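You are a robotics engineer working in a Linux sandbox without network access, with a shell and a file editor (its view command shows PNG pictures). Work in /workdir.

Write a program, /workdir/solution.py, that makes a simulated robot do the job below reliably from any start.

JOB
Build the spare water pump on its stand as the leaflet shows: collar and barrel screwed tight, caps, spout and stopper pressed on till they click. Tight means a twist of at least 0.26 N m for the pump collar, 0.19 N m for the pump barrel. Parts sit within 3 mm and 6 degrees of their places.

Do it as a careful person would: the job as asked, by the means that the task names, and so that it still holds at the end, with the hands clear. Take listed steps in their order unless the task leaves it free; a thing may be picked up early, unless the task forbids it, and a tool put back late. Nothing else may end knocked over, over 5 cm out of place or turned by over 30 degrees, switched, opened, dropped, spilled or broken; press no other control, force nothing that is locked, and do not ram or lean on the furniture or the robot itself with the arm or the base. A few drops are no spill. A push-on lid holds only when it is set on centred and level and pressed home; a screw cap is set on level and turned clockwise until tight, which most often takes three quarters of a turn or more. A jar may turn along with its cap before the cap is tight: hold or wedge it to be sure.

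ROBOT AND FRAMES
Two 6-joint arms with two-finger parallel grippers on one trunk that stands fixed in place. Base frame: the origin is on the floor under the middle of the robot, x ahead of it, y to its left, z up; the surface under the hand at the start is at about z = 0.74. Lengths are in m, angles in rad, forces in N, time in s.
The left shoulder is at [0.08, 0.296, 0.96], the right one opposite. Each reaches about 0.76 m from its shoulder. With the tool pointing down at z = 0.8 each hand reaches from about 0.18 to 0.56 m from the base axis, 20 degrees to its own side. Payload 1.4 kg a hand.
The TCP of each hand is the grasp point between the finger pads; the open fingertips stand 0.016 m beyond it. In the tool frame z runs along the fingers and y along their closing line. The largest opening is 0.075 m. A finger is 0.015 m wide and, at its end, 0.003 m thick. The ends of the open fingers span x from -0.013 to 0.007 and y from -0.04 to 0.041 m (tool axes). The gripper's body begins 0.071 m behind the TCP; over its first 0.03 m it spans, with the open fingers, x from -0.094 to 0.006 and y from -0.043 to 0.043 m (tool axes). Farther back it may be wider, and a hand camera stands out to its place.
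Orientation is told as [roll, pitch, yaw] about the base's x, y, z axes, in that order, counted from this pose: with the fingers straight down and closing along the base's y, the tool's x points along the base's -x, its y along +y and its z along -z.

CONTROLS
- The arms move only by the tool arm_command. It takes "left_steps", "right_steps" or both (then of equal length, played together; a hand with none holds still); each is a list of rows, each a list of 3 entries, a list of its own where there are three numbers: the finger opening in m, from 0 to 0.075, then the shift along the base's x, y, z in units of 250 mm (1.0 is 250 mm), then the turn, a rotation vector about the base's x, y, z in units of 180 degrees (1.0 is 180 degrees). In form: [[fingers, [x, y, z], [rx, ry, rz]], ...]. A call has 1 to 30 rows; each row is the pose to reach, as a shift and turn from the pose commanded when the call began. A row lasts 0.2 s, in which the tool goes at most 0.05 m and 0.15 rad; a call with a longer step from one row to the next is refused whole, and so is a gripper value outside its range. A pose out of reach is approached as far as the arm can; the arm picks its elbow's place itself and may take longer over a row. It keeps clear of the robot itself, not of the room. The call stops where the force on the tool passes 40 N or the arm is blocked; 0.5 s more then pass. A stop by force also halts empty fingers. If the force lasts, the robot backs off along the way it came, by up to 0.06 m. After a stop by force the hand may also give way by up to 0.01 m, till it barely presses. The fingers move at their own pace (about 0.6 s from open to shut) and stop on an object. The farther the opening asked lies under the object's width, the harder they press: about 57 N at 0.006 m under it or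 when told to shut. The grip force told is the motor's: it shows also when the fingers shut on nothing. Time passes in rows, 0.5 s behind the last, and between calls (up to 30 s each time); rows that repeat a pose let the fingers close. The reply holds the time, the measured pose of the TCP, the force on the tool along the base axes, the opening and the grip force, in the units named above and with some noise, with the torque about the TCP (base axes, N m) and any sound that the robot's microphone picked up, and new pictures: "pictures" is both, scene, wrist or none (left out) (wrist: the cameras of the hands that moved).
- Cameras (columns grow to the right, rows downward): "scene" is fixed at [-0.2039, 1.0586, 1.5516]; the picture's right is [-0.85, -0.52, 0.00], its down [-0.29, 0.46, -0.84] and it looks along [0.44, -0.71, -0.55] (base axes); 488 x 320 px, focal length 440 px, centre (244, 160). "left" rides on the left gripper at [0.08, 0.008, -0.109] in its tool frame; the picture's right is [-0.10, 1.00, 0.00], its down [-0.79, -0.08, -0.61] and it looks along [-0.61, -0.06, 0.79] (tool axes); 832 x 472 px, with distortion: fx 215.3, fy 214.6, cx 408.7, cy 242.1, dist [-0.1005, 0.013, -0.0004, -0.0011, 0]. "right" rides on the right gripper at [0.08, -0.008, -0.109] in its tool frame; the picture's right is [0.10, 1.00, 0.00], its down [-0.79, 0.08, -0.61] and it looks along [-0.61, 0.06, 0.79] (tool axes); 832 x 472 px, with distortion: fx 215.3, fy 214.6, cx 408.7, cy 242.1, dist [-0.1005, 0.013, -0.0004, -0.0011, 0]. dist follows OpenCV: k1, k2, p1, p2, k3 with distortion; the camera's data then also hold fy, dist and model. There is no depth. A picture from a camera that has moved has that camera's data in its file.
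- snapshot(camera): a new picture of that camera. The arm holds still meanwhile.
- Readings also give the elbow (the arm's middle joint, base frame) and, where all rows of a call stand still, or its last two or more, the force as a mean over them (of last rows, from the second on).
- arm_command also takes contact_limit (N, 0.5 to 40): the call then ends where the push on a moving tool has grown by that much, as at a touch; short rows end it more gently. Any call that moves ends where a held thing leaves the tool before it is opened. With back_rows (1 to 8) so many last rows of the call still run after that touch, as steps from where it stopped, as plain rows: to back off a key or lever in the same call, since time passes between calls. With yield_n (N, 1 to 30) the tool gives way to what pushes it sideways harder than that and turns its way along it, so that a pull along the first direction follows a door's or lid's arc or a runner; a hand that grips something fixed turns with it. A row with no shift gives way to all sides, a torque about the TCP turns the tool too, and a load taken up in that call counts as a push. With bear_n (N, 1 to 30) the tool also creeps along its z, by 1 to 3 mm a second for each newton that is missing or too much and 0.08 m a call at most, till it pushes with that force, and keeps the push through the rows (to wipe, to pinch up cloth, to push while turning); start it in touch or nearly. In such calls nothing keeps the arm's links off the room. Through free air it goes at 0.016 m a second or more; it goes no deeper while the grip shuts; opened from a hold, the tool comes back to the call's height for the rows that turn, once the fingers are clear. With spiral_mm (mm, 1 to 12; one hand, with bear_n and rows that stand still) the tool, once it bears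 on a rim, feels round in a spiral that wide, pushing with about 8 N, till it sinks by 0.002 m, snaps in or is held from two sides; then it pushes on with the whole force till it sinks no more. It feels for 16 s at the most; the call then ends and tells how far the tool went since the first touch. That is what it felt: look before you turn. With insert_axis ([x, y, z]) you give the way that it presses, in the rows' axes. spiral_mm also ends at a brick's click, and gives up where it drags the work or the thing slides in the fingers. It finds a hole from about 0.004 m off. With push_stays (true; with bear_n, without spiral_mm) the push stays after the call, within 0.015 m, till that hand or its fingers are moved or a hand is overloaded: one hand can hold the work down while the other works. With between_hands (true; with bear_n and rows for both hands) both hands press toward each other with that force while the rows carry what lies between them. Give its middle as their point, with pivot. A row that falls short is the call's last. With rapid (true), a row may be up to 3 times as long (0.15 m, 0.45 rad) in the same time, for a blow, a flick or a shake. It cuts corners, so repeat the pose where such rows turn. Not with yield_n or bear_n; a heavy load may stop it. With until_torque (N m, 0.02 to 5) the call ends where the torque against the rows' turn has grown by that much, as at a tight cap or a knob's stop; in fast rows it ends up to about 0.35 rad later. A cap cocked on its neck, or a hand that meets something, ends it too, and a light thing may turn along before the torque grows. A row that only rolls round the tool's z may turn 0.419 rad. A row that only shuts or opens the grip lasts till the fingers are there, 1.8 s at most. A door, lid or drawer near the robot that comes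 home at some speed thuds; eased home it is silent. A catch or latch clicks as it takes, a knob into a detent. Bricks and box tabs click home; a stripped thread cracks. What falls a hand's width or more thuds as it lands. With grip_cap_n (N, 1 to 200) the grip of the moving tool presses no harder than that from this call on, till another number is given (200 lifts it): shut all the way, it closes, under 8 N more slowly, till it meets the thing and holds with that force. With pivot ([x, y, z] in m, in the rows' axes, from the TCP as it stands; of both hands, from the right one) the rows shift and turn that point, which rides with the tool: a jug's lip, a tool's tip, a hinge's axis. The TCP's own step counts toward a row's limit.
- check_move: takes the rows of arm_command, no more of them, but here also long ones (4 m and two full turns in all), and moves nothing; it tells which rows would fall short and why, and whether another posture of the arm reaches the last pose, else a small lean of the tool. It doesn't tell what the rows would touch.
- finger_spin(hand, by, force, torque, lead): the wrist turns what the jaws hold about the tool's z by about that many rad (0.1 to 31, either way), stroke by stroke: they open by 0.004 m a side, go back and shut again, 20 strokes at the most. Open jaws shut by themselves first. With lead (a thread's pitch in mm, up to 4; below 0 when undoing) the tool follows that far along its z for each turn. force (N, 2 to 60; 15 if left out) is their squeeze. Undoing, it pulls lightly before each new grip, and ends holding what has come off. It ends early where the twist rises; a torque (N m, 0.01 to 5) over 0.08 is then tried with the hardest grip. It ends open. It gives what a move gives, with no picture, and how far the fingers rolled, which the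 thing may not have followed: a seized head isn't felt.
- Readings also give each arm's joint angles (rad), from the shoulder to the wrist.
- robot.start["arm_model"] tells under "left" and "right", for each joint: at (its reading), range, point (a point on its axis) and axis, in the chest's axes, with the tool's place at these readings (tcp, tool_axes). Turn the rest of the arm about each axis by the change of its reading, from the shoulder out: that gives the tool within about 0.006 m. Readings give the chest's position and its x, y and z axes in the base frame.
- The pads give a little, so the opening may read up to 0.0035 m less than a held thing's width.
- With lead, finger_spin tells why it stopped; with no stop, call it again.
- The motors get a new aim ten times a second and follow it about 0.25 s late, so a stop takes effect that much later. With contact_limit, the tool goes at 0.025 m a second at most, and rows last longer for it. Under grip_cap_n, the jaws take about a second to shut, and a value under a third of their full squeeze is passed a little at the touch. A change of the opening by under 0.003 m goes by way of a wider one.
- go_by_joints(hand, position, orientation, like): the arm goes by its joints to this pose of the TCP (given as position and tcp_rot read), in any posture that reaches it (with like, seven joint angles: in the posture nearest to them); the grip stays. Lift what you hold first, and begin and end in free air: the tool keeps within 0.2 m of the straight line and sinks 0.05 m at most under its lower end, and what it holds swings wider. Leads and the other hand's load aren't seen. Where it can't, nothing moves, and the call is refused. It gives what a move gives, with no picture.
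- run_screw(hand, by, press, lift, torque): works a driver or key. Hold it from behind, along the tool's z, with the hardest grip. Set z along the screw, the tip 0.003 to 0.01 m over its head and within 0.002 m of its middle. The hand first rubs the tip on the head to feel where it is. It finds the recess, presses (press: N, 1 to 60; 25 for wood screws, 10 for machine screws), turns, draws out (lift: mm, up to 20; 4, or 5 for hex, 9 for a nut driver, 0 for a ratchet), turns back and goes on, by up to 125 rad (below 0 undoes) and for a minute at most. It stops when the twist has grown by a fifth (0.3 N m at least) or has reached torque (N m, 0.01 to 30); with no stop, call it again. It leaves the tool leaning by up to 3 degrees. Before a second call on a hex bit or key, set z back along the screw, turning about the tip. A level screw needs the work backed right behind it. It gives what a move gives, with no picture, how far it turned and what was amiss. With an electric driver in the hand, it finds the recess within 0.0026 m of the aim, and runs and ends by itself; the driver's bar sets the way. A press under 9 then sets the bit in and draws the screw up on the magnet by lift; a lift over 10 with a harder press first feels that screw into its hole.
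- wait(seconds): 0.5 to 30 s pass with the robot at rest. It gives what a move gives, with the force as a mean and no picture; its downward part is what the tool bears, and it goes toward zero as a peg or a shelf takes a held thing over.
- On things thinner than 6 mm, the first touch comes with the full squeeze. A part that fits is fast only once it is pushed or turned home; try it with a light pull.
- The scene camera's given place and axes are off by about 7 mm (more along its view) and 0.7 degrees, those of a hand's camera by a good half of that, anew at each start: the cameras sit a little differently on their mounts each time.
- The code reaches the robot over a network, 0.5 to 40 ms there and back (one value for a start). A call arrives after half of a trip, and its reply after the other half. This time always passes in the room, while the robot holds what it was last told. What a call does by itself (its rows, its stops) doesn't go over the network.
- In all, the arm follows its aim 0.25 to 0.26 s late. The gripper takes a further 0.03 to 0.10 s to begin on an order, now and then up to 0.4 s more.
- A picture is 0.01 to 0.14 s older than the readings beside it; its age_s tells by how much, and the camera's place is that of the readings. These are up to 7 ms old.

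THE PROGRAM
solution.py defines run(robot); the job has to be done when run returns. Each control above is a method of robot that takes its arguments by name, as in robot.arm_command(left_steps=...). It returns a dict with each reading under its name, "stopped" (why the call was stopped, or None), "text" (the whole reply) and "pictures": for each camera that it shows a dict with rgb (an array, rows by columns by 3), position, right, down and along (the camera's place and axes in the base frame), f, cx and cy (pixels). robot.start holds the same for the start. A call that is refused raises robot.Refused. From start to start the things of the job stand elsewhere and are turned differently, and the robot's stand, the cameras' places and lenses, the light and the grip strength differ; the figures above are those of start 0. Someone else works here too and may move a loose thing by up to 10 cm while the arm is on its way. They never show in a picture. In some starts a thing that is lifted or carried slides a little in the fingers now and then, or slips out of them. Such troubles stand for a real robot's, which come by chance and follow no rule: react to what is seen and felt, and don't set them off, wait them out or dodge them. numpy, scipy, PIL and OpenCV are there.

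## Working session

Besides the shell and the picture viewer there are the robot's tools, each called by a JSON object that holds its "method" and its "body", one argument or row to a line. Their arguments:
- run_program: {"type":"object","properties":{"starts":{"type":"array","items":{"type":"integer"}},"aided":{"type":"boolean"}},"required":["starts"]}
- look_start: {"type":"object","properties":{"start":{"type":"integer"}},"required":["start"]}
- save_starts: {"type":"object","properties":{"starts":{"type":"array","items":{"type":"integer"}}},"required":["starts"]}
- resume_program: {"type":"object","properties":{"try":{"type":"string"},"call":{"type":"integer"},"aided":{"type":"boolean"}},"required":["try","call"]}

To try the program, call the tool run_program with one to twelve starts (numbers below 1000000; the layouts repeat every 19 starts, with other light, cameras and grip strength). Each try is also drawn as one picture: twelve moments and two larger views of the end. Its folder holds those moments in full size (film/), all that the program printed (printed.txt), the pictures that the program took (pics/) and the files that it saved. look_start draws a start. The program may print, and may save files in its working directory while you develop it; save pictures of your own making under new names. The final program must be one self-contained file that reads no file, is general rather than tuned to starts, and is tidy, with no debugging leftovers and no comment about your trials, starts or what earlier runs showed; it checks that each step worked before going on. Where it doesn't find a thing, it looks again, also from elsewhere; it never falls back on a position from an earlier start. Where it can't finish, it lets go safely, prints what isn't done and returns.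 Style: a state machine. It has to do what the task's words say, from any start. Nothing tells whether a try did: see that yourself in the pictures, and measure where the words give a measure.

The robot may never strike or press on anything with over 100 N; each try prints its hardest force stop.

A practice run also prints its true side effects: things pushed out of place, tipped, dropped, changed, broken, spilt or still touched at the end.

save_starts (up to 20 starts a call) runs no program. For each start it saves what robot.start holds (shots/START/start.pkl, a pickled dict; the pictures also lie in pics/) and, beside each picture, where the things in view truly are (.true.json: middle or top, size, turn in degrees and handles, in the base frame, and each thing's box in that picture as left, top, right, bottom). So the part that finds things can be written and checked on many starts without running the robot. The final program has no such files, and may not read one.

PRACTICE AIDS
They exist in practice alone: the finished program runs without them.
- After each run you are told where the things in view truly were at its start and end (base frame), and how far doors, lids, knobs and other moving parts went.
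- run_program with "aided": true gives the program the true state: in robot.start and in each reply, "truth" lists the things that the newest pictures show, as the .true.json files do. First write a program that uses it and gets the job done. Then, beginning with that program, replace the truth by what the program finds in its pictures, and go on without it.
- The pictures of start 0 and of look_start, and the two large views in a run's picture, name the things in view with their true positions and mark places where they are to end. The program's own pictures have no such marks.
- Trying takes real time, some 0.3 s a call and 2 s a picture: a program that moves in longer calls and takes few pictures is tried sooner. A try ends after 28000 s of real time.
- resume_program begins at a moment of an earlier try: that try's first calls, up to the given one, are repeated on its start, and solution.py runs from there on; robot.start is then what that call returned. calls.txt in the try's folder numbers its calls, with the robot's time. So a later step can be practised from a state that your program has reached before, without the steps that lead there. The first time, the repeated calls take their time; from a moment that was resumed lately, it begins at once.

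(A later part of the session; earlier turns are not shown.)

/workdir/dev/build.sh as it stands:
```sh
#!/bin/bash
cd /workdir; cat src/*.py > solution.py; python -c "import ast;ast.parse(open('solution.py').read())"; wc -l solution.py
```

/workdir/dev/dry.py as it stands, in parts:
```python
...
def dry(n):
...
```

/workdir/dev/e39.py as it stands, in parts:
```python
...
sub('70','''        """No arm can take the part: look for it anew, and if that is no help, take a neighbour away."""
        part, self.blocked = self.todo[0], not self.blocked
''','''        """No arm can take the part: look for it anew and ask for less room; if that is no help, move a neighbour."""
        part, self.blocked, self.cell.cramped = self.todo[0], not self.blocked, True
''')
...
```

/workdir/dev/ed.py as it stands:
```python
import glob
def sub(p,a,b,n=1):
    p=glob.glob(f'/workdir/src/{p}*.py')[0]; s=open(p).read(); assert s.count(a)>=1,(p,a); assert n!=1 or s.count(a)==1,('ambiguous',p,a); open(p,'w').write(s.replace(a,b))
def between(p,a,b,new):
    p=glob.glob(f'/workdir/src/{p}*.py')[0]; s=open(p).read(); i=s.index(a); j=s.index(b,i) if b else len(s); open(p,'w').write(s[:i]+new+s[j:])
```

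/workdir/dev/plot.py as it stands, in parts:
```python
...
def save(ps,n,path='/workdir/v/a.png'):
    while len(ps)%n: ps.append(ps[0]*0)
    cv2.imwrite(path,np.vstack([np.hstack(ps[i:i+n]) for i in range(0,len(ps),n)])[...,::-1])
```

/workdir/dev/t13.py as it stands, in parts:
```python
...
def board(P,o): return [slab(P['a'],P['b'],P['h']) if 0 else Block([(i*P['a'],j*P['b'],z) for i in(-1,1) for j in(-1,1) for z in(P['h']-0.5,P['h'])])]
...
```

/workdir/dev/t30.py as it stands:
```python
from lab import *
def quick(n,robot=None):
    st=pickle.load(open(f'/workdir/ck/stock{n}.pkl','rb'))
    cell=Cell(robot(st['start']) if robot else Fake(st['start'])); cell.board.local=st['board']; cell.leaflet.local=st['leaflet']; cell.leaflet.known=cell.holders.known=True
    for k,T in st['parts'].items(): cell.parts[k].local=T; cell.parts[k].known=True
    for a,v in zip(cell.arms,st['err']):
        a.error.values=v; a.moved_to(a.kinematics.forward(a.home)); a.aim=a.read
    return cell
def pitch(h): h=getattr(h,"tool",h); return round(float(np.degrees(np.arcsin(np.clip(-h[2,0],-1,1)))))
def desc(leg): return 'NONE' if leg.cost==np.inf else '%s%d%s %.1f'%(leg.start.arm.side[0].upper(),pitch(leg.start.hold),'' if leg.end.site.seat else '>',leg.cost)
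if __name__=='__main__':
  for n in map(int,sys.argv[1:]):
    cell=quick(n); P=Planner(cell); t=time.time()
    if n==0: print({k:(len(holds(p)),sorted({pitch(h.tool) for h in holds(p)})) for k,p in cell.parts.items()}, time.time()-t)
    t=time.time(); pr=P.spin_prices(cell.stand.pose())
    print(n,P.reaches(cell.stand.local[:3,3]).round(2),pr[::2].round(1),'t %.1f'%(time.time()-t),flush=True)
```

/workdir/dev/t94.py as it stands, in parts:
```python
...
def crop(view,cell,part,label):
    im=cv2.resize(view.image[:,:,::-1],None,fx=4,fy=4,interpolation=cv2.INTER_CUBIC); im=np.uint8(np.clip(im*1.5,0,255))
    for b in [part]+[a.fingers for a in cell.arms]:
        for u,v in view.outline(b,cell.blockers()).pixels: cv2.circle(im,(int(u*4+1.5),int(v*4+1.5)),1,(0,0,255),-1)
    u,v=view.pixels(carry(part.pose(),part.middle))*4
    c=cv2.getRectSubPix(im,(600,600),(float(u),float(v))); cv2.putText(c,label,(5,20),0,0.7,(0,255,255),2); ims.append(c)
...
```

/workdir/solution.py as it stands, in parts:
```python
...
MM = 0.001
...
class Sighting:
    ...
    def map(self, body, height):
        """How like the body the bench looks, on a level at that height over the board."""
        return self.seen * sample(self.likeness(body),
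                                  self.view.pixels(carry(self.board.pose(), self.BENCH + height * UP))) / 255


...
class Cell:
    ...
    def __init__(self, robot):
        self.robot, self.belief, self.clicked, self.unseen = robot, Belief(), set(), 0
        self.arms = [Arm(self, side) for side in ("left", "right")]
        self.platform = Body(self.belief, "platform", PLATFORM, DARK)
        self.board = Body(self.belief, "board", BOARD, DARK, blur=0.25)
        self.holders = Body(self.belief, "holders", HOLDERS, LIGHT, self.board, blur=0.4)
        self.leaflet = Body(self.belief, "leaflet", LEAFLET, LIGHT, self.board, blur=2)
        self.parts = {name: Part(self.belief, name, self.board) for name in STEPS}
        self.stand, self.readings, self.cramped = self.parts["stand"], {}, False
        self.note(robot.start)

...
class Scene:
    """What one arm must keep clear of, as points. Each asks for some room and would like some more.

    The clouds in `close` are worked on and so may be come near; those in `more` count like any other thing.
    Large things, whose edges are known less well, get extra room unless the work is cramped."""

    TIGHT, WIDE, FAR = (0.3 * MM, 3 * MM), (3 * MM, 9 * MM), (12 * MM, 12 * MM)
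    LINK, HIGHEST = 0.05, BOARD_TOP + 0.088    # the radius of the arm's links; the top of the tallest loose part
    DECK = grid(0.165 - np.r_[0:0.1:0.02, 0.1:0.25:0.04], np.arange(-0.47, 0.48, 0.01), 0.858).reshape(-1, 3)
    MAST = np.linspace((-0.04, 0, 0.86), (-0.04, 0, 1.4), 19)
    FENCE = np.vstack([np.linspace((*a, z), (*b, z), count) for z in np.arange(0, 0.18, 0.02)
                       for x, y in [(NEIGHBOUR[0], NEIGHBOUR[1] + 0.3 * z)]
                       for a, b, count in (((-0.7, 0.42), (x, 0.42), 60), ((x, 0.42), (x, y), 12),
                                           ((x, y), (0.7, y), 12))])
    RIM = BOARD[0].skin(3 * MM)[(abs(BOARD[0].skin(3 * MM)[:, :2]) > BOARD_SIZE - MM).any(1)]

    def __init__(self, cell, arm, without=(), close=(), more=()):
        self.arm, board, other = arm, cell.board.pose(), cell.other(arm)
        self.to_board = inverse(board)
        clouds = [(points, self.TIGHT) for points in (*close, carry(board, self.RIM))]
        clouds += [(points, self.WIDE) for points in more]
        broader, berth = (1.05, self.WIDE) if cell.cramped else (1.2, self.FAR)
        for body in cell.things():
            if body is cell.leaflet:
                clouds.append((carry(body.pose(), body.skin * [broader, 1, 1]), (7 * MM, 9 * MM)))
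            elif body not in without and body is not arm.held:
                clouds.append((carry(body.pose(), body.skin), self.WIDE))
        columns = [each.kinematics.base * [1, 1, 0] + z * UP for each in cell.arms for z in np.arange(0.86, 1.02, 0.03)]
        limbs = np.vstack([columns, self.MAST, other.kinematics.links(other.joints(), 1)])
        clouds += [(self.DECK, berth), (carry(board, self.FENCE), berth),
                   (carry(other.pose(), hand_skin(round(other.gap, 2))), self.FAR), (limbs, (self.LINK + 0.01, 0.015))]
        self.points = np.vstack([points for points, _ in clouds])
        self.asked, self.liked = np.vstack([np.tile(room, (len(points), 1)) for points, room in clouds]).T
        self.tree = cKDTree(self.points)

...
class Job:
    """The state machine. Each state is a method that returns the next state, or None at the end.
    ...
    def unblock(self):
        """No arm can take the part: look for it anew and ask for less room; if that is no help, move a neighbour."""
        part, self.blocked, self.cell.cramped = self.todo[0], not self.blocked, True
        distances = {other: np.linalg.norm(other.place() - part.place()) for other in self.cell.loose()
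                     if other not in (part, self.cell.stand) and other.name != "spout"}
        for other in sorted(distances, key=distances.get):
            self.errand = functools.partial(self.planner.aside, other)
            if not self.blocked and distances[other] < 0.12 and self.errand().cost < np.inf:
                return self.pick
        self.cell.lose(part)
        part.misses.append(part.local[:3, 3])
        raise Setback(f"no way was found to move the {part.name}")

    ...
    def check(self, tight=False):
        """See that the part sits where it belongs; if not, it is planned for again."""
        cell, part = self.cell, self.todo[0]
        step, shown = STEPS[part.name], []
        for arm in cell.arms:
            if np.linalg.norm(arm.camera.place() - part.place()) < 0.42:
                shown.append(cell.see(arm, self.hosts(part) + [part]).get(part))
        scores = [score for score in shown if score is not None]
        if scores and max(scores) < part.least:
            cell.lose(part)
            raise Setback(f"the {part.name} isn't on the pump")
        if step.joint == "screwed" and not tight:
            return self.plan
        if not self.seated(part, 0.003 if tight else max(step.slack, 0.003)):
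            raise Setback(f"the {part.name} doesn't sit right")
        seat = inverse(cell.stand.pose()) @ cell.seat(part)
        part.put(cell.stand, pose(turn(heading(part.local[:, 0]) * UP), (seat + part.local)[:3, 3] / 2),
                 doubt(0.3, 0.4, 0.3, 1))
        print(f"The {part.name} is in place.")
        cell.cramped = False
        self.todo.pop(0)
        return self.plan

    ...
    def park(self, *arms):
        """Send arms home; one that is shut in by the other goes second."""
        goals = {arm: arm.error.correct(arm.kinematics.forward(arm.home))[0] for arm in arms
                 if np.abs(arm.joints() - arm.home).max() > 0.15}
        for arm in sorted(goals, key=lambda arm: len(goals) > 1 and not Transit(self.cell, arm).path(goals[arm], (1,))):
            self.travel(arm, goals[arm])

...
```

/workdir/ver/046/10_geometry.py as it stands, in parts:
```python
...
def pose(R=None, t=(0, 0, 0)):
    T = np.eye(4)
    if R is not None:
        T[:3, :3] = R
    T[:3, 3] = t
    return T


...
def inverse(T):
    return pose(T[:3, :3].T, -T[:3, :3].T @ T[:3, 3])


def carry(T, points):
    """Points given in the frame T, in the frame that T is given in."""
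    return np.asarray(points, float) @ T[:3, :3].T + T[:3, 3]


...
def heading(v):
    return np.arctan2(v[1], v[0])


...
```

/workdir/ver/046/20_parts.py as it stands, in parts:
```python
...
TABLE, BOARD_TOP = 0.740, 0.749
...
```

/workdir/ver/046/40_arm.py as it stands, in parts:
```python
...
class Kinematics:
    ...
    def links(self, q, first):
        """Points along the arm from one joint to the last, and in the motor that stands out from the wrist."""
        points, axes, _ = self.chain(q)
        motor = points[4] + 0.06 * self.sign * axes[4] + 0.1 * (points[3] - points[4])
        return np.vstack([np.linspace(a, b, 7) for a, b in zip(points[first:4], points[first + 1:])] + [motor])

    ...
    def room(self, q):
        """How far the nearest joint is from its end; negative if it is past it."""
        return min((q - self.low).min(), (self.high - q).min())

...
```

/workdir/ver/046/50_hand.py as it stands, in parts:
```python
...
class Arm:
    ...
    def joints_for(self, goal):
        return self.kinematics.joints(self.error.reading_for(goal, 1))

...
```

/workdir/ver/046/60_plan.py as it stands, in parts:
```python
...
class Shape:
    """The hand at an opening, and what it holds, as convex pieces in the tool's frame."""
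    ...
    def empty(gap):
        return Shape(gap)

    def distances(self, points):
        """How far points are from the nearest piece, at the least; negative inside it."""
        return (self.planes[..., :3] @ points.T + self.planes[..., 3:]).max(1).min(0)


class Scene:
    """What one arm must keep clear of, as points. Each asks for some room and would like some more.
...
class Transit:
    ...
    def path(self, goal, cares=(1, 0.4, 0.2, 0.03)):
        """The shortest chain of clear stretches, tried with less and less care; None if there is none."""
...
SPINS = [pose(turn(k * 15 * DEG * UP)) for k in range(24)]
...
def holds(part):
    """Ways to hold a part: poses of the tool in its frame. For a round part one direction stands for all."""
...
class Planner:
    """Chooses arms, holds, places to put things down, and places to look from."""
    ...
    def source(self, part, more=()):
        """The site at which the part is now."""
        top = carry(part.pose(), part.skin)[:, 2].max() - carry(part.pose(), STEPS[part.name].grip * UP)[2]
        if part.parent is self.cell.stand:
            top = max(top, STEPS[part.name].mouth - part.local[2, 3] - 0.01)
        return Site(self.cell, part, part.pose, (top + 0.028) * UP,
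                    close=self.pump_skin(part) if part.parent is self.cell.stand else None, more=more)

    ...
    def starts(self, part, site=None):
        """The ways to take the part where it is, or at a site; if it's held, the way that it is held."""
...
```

View /tmp/v136.png

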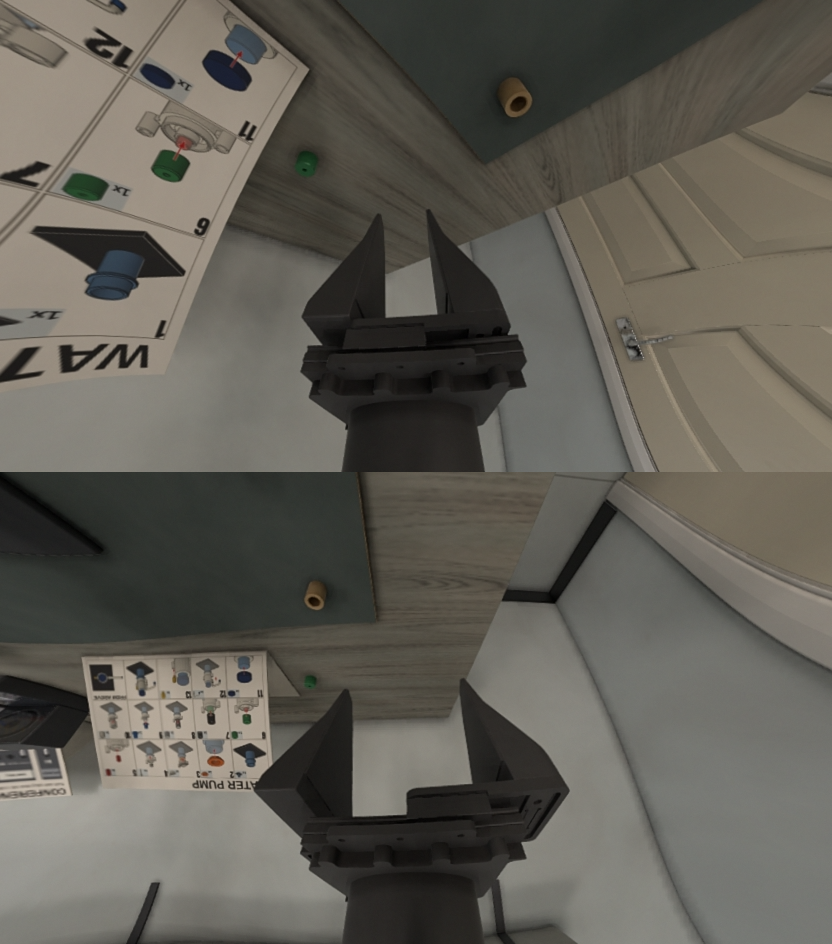

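```bash
cd /workdir/dev; cat t98.py | head -40; cat > t100.py <<'EOF'
from t30 import *
cell=quick(3); P=Planner(cell); part=cell.parts['valve cap']; B=cell.board.pose()
print('leaflet',cell.leaflet.pose()[:3,3].round(3),np.degrees(heading(cell.leaflet.pose()[:,0])).round(1), carry(cell.leaflet.pose(),cell.leaflet.skin)[:,1].max().round(3))
cell.cramped=True
for known in (True,False):
  cell.leaflet.known=known
  for xy in [(0.657,0.254),(0.69,0.24),(0.721,0.226),(0.721,0.28)]:
    part.local=inverse(B)@pose(t=(*xy,TABLE)); st=sorted(P.starts(part),key=cost)
    print(known,xy,[(s.arm.side[0],pitch(s.hold),round(s.cost,1)) for s in st])
print(sorted({pitch(h) for h in holds(part)}))
a=cell.arms[0]
part.local=inverse(B)@pose(t=(0.721,0.226,TABLE)); site=P.source(part)
for h in holds(part):
    r=[]
    for sp in SPINS:
        T=part.pose()@sp@h.tool
        r.append(min(a.kinematics.room(a.joints_for(T)),a.kinematics.room(a.joints_for(pose(t=site.way)@T))))
    print(pitch(h),np.round(max(r),2),int(np.argmax(r)))
EOF
python t100.py
```

```text
import sys
sys.argv=[sys.argv[0],'039_start128','spring']
src=open('t95.py').read().split('cell.take_stock(first')[0]; exec(src)
cell.take_stock(first+shots_of(names[:6])); print('survey',cell.parts['spring'].known,cell.parts['spring'].place())
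for tour in ('101_right 103_left 105_left 107_left 109_right 113_left 115_right 098_right','118_right 120_right 122_left 124_left 126_left 129_right','137_right 139_right 141_left 143_left 145_left 147_right'):
    cell.lose(cell.parts['spring']); cell.parts['barrel'].known=False
    cell.take_stock(shots_of(tour.split())); print('tour',cell.parts['spring'].known,cell.parts['spring'].place())
leaflet [ 0.694 -0.04   0.74 ] -93.3 0.176
True (0.657, 0.254) [('l', 36, np.float64(0.7)), ('l', 44, np.float64(0.8)), ('l', 52, np.float64(1.5)), ('l', -27, np.float64(2.0))]
True (0.69, 0.24) [('l', 52, np.float64(1.0)), ('l', 44, np.float64(2.0)), ('l', 36, np.float64(2.2))]
True (0.721, 0.226) []
True (0.721, 0.28) [('l', 44, np.float64(0.9)), ('l', 52, np.float64(0.9))]
False (0.657, 0.254) [('l', 36, np.float64(0.6)), ('l', 44, np.float64(0.8)), ('l', 52, np.float64(1.5)), ('l', -27, np.float64(2.0))]
False (0.69, 0.24) [('l', 44, np.float64(0.8)), ('l', 36, np.float64(1.0)), ('l', 52, np.float64(1.0))]
False (0.721, 0.226) [('l', 52, np.float64(0.9)), ('l', 44, np.float64(1.1))]
False (0.721, 0.28) [('l', 44, np.float64(0.9)), ('l', 52, np.float64(0.9))]
[-80, -65, -55, -50, -27, -15, 0, 12, 24, 25, 36, 44, 50, 52, 65, 80]
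0 -3.39 13
12 -4.97 0
24 -2.69 0
36 -0.9 0
44 0.14 0
52 0.51 0
65 0.8 0
80 0.64 22
80 0.22 21
65 -0.11 22
50 -0.98 0
25 -4.81 0
0 -9.53 0
-15 -1.05 12
-27 -0.6 10
-50 -0.41 9
-65 -0.36 15
-80 -0.9 14
-55 -3.16 12
80 0.22 21
65 -0.1 22
50 -1.2 0
25 -5.1 0
0 -9.67 0
-80 -0.96 13
-55 -3.32 12
```

```bash
cd /workdir/dev; cat > t101.py <<'EOF'
from t30 import *
cell=quick(3); P=Planner(cell); part=cell.parts['valve cap']; B=cell.board.pose(); a=cell.arms[0]
cell.cramped=True
part.local=inverse(B)@pose(t=(0.721,0.226,TABLE)); site=P.source(part)
L=carry(cell.leaflet.pose(),cell.leaflet.skin); cell.leaflet.known=False; sc=Scene(cell,a,[part])
from scipy.spatial import cKDTree
tree=cKDTree(L)
for h in holds(part):
    for k,sp in enumerate(SPINS):
        T=part.pose()@sp@h.tool; T2=pose(t=site.way)@T; q=a.joints_for(T)
        r=min(a.kinematics.room(q),a.kinematics.room(a.joints_for(T2)))
        if r>0:
            sh=Shape.empty(h.width+0.008)
            print(pitch(h),k,'room %.2f'%r,'others %.1f'%sc.room(T,sh,q),'leaflet hand %.1f mm'%(1000*min(sh.distances(carry(inverse(X),L)).min() for X in (T,T2))),'links %.1f'%(1000*(tree.query(a.kinematics.links(q,2))[0].min()-0.05)))
EOF
python t101.py
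```

```text
44 0 room 0.14 others 1.0 leaflet hand 7.3 mm links 24.3
44 23 room 0.13 others 1.0 leaflet hand 7.2 mm links 40.5
52 0 room 0.51 others 1.0 leaflet hand 6.7 mm links 40.7
52 1 room 0.39 others 1.0 leaflet hand -7.9 mm links 23.2
52 2 room 0.07 others 1.0 leaflet hand -14.2 mm links 5.3
52 22 room 0.37 others 1.0 leaflet hand 10.1 mm links 72.6
52 23 room 0.50 others 1.0 leaflet hand 9.6 mm links 57.2
65 0 room 0.80 others -10.9 leaflet hand 6.6 mm links 52.3
65 1 room 0.71 others -10.9 leaflet hand -11.6 mm links 36.4
65 2 room 0.48 others -10.9 leaflet hand -15.3 mm links 22.0
65 21 room 0.44 others -10.9 leaflet hand 23.7 mm links 108.9
65 22 room 0.68 others -10.9 leaflet hand 18.6 mm links 90.4
65 23 room 0.79 others -10.9 leaflet hand 13.3 mm links 71.0
80 0 room 0.54 others -24.3 leaflet hand 6.1 mm links 53.9
80 1 room 0.63 others -24.3 leaflet hand -14.1 mm links 37.3
80 2 room 0.64 others -24.3 leaflet hand -14.5 mm links 21.1
80 3 room 0.25 others -24.3 leaflet hand -15.5 mm links -3.6
80 20 room 0.16 others -24.3 leaflet hand 33.3 mm links 143.9
80 21 room 0.60 others -24.3 leaflet hand 31.2 mm links 123.2
80 22 room 0.64 others -24.3 leaflet hand 27.6 mm links 99.8
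80 23 room 0.55 others -24.3 leaflet hand 17.9 mm links 75.8
80 0 room 0.06 others -38.7 leaflet hand 5.5 mm links 41.3
80 1 room 0.11 others -38.7 leaflet hand -15.2 mm links 22.6
80 2 room 0.21 others -38.7 leaflet hand -16.4 mm links 3.2
80 21 room 0.22 others -38.7 leaflet hand 28.4 mm links 127.4
80 22 room 0.12 others -38.7 leaflet hand 29.6 mm links 97.9
80 23 room 0.06 others -38.7 leaflet hand 20.1 mm links 68.3
80 0 room 0.06 others -42.4 leaflet hand 5.5 mm links 39.5
80 1 room 0.11 others -42.4 leaflet hand -14.5 mm links 20.4
80 2 room 0.21 others -42.4 leaflet hand -14.9 mm links 0.1
80 21 room 0.22 others -42.4 leaflet hand 27.3 mm links 126.5
80 22 room 0.12 others -42.4 leaflet hand 29.5 mm links 96.8
80 23 room 0.06 others -42.4 leaflet hand 20.1 mm links 67.0
```

```bash
cd /workdir; head -3 runs/046_start146/calls.txt; grep -v "arm_command$\|snapshot$" runs/046_start146/calls.txt | head; python - <<'EOF'
import glob,json,os
from PIL import Image,ImageDraw
f=sorted(glob.glob('/workdir/runs/046_start146/pics/*.png'))
f=[x for x in f if 555<=int(os.path.basename(x)[:3])<=640]
print([os.path.basename(x)[:-4] for x in f])
f=f[:20]
W=Image.new('RGB',(5*320,4*280))
for i,x in enumerate(f):
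    m=Image.open(x).convert('RGB').crop((216,10,616,360)).resize((320,280)); ImageDraw.Draw(m).text((3,3),os.path.basename(x)[:-4],fill='yellow'); W.paste(m,((i%5)*320,(i//5)*280))
W.save('/tmp/s146.png')
EOF
```

```text
1 1.6 s arm_command
2 1.6 s snapshot
3 3.6 s arm_command
['556_right', '562_right', '564_right', '566_left', '569_left', '570_right', '575_left', '576_right', '580_left', '581_right', '594_right', '596_left', '599_left', '600_right', '604_left', '605_right', '610_right', '616_right', '619_right', '624_right', '626_right', '628_left', '631_left', '632_right']
```

View /tmp/s146.png

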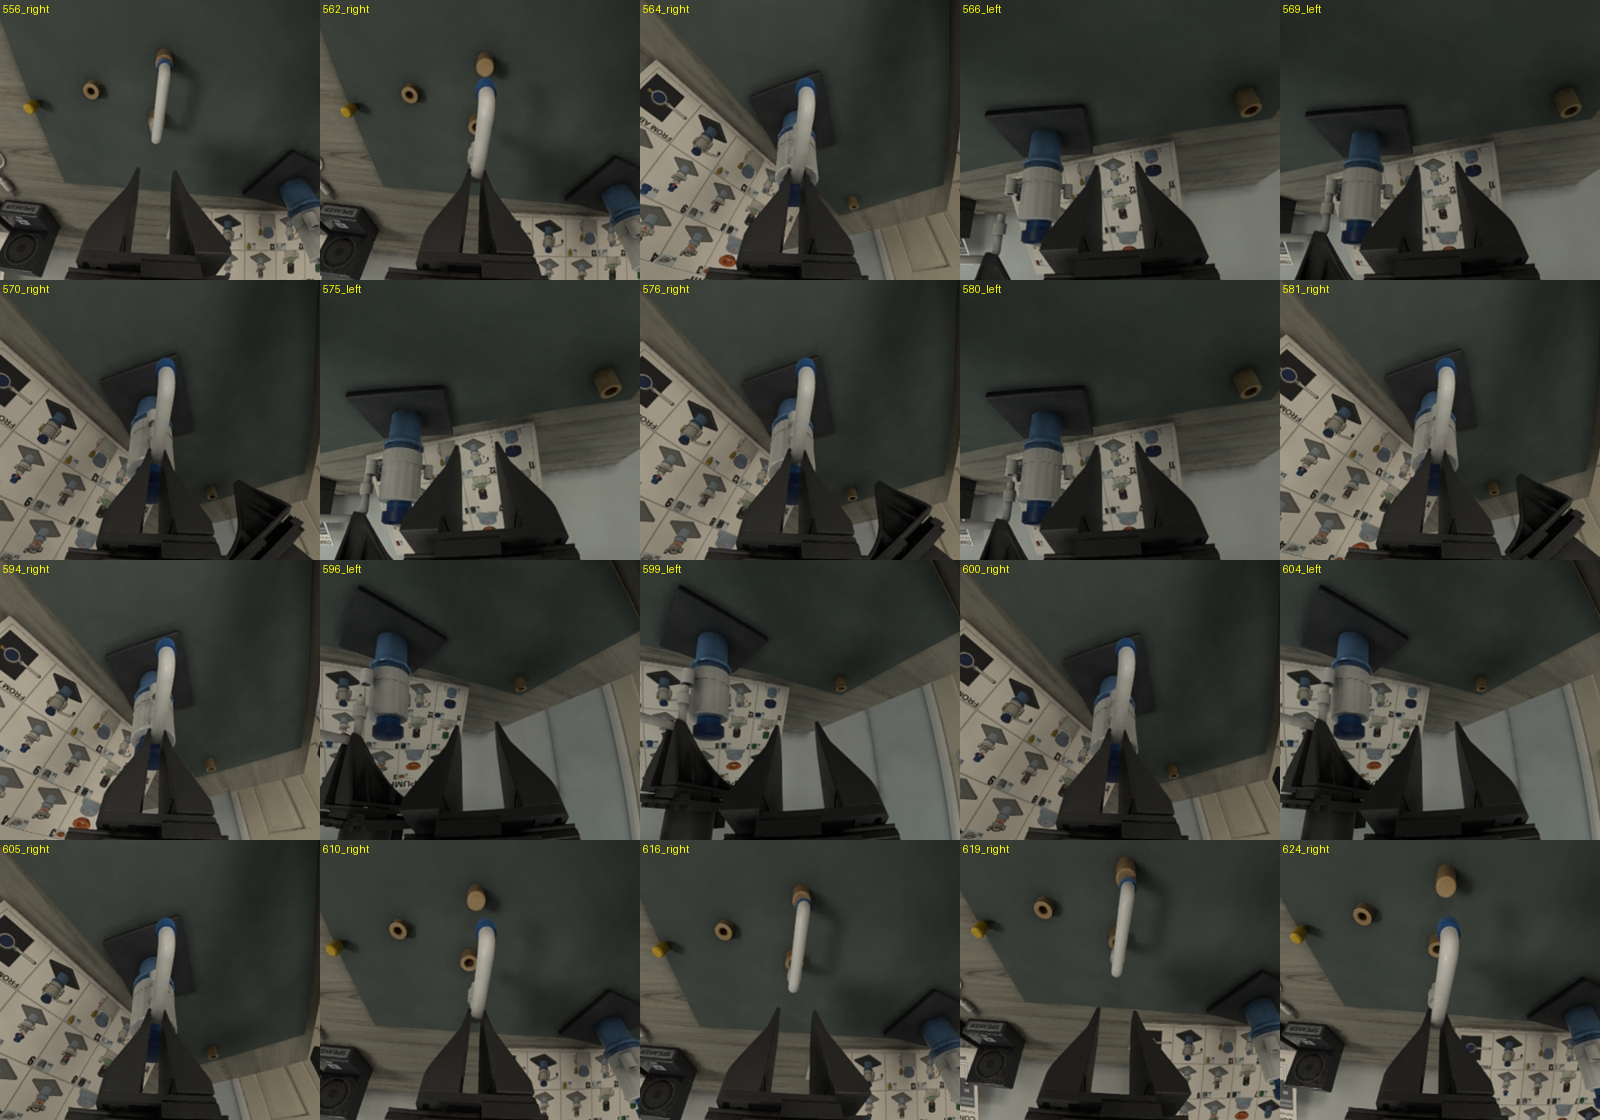

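```bash
cd /workdir/dev; cat > e46.py <<'EOF'
from ed import *
sub('60','''    Large things, whose edges are known less well, get extra room unless the work is cramped."""''','''    Large things, whose edges are known less well, get extra room, but less the more cramped the work is."""''')
sub('60','''    LINK, HIGHEST =''','''    BERTHS = ((1.2, 7 * MM, FAR), (1.05, 7 * MM, WIDE), (1, 2 * MM, WIDE))    # leaflet's breadth and room, deck's room
    LINK, HIGHEST =''')
sub('60','''        broader, berth = (1.05, self.WIDE) if cell.cramped else (1.2, self.FAR)''','''        broader, least, berth = self.BERTHS[min(cell.cramped, 2)]''')
sub('60','''body.skin * [broader, 1, 1]), (7 * MM, 9 * MM)))''','''body.skin * [broader, 1, 1]), (least, 9 * MM)))''')
sub('50','''self.parts["stand"], {}, False''','''self.parts["stand"], {}, 0''')
sub('70','''        part, self.blocked, self.cell.cramped = self.todo[0], not self.blocked, True
''','''        part, self.blocked = self.todo[0], not self.blocked
        self.cell.cramped += 1
''')
sub('70','''        cell.cramped = False''','''        cell.cramped = 0''')
EOF
python e46.py; ./build.sh; awk 'length>120' ../solution.py; grep -n cramped ../solution.py
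cat > t102.py <<'EOF'
import dry as D
from dry import *
xy=tuple(map(float,sys.argv[2:4])); name=sys.argv[1]
q=D.quick
def quick2(n,r):
    cell=q(n,r); part=cell.parts[name]; part.local=inverse(cell.board.pose())@pose(t=(*xy,TABLE)); return cell
D.quick=quick2
def search(self):
    for p in self.cell.parts.values(): p.known=True
    self.searches+=1; self.park(*self.cell.arms); return self.plan
Job.search=search
D.dry(3)
EOF
(python t102.py "valve cap" 0.721 0.226 > /tmp/o102a.txt 2>&1 &) ; python t102.py "plunger" 0.70 0.226; sleep 5; cat /tmp/o102a.txt
```

```text
2558 solution.py
1402:        self.stand, self.readings, self.cramped = self.parts["stand"], {}, 0
1640:    Large things, whose edges are known less well, get extra room, but less the more cramped the work is."""
1658:        broader, least, berth = self.BERTHS[min(cell.cramped, 2)]
2256:        self.cell.cramped += 1
2371:        cell.cramped = 0
3 SLIDE155 stand:L12/18(0.2) seal:L0/18(0.1) >0.0 o33/129 colla:L0/18(0.1) >1.2 o39/99 tube:L12/18(0.1) >0.6 o32/97 pin:R0/18(0.2) >0.0 o33/117 valve:L44/12(1.0) >0.0 o22/111 sprin:L12/18(0.2) >0.0 o26/112 bello:R12/18(0.1) >0.0 o27/75 Setback: no way was found to move the plunger. plung:L52/18(1.2) >0.0 o22/111 barre:R24/18(0.5) >0.0 o27/90 push :R12/18(0.2) >0.0 o27/90 spout:R12/18(0.6) >0.1 o27/119 stopp:R-15/18(0.7) >0.9 o33/90 The pump is built. | strokes [6, 6] calls 295 rows 3647 pics 112 t 115
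```

```bash
sleep 5; cat /tmp/o102a.txt; pgrep -af t102
```

```text
3 SLIDE155 stand:L12/18(0.2) seal:L0/18(0.1) >0.0 o33/129 colla:L0/18(0.1) >1.2 o39/99 tube:L12/18(0.1) >0.6 o32/97 pin:R0/18(0.2) >0.0 o33/117 Setback: no way was found to move the valve cap. Setback: no way was found to move the valve cap. valve:L52/18(1.0) >0.0 o22/96 sprin:L12/18(0.2) >0.0 o26/112 bello:R12/18(0.1) >0.0 o27/75 plung:R12/18(0.1) >0.0 o27/75 barre:R24/18(0.5) >0.0 o27/90 push :R12/18(0.2) >0.0 o27/90 spout:R12/18(0.6) >0.1 o27/119 stopp:R-15/18(0.7) >0.9 o33/90 The pump is built. | strokes [6, 6] calls 295 rows 3644 pics 112 t 127
```

```bash
cd /workdir; mkdir -p ver/047; cp src/*.py ver/047/; cp solution.py ver/047/solution.txt; diff ver/046/solution.txt solution.py; python -c "import ast;ast.parse(open('solution.py').read())"
```

```text
1402c1402
<         self.stand, self.readings, self.cramped = self.parts["stand"], {}, False
---
>         self.stand, self.readings, self.cramped = self.parts["stand"], {}, 0
1640c1640
<     Large things, whose edges are known less well, get extra room unless the work is cramped."""
---
>     Large things, whose edges are known less well, get extra room, but less the more cramped the work is."""
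1642a1643
>     BERTHS = ((1.2, 7 * MM, FAR), (1.05, 7 * MM, WIDE), (1, 2 * MM, WIDE))    # leaflet's breadth and room, deck's room
1657c1658
<         broader, berth = (1.05, self.WIDE) if cell.cramped else (1.2, self.FAR)
---
>         broader, least, berth = self.BERTHS[min(cell.cramped, 2)]
1660c1661
<                 clouds.append((carry(body.pose(), body.skin * [broader, 1, 1]), (7 * MM, 9 * MM)))
---
>                 clouds.append((carry(body.pose(), body.skin * [broader, 1, 1]), (least, 9 * MM)))
2254c2255,2256
<         part, self.blocked, self.cell.cramped = self.todo[0], not self.blocked, True
---
>         part, self.blocked = self.todo[0], not self.blocked
>         self.cell.cramped += 1
2369c2371
<         cell.cramped = False
---
>         cell.cramped = 0
```

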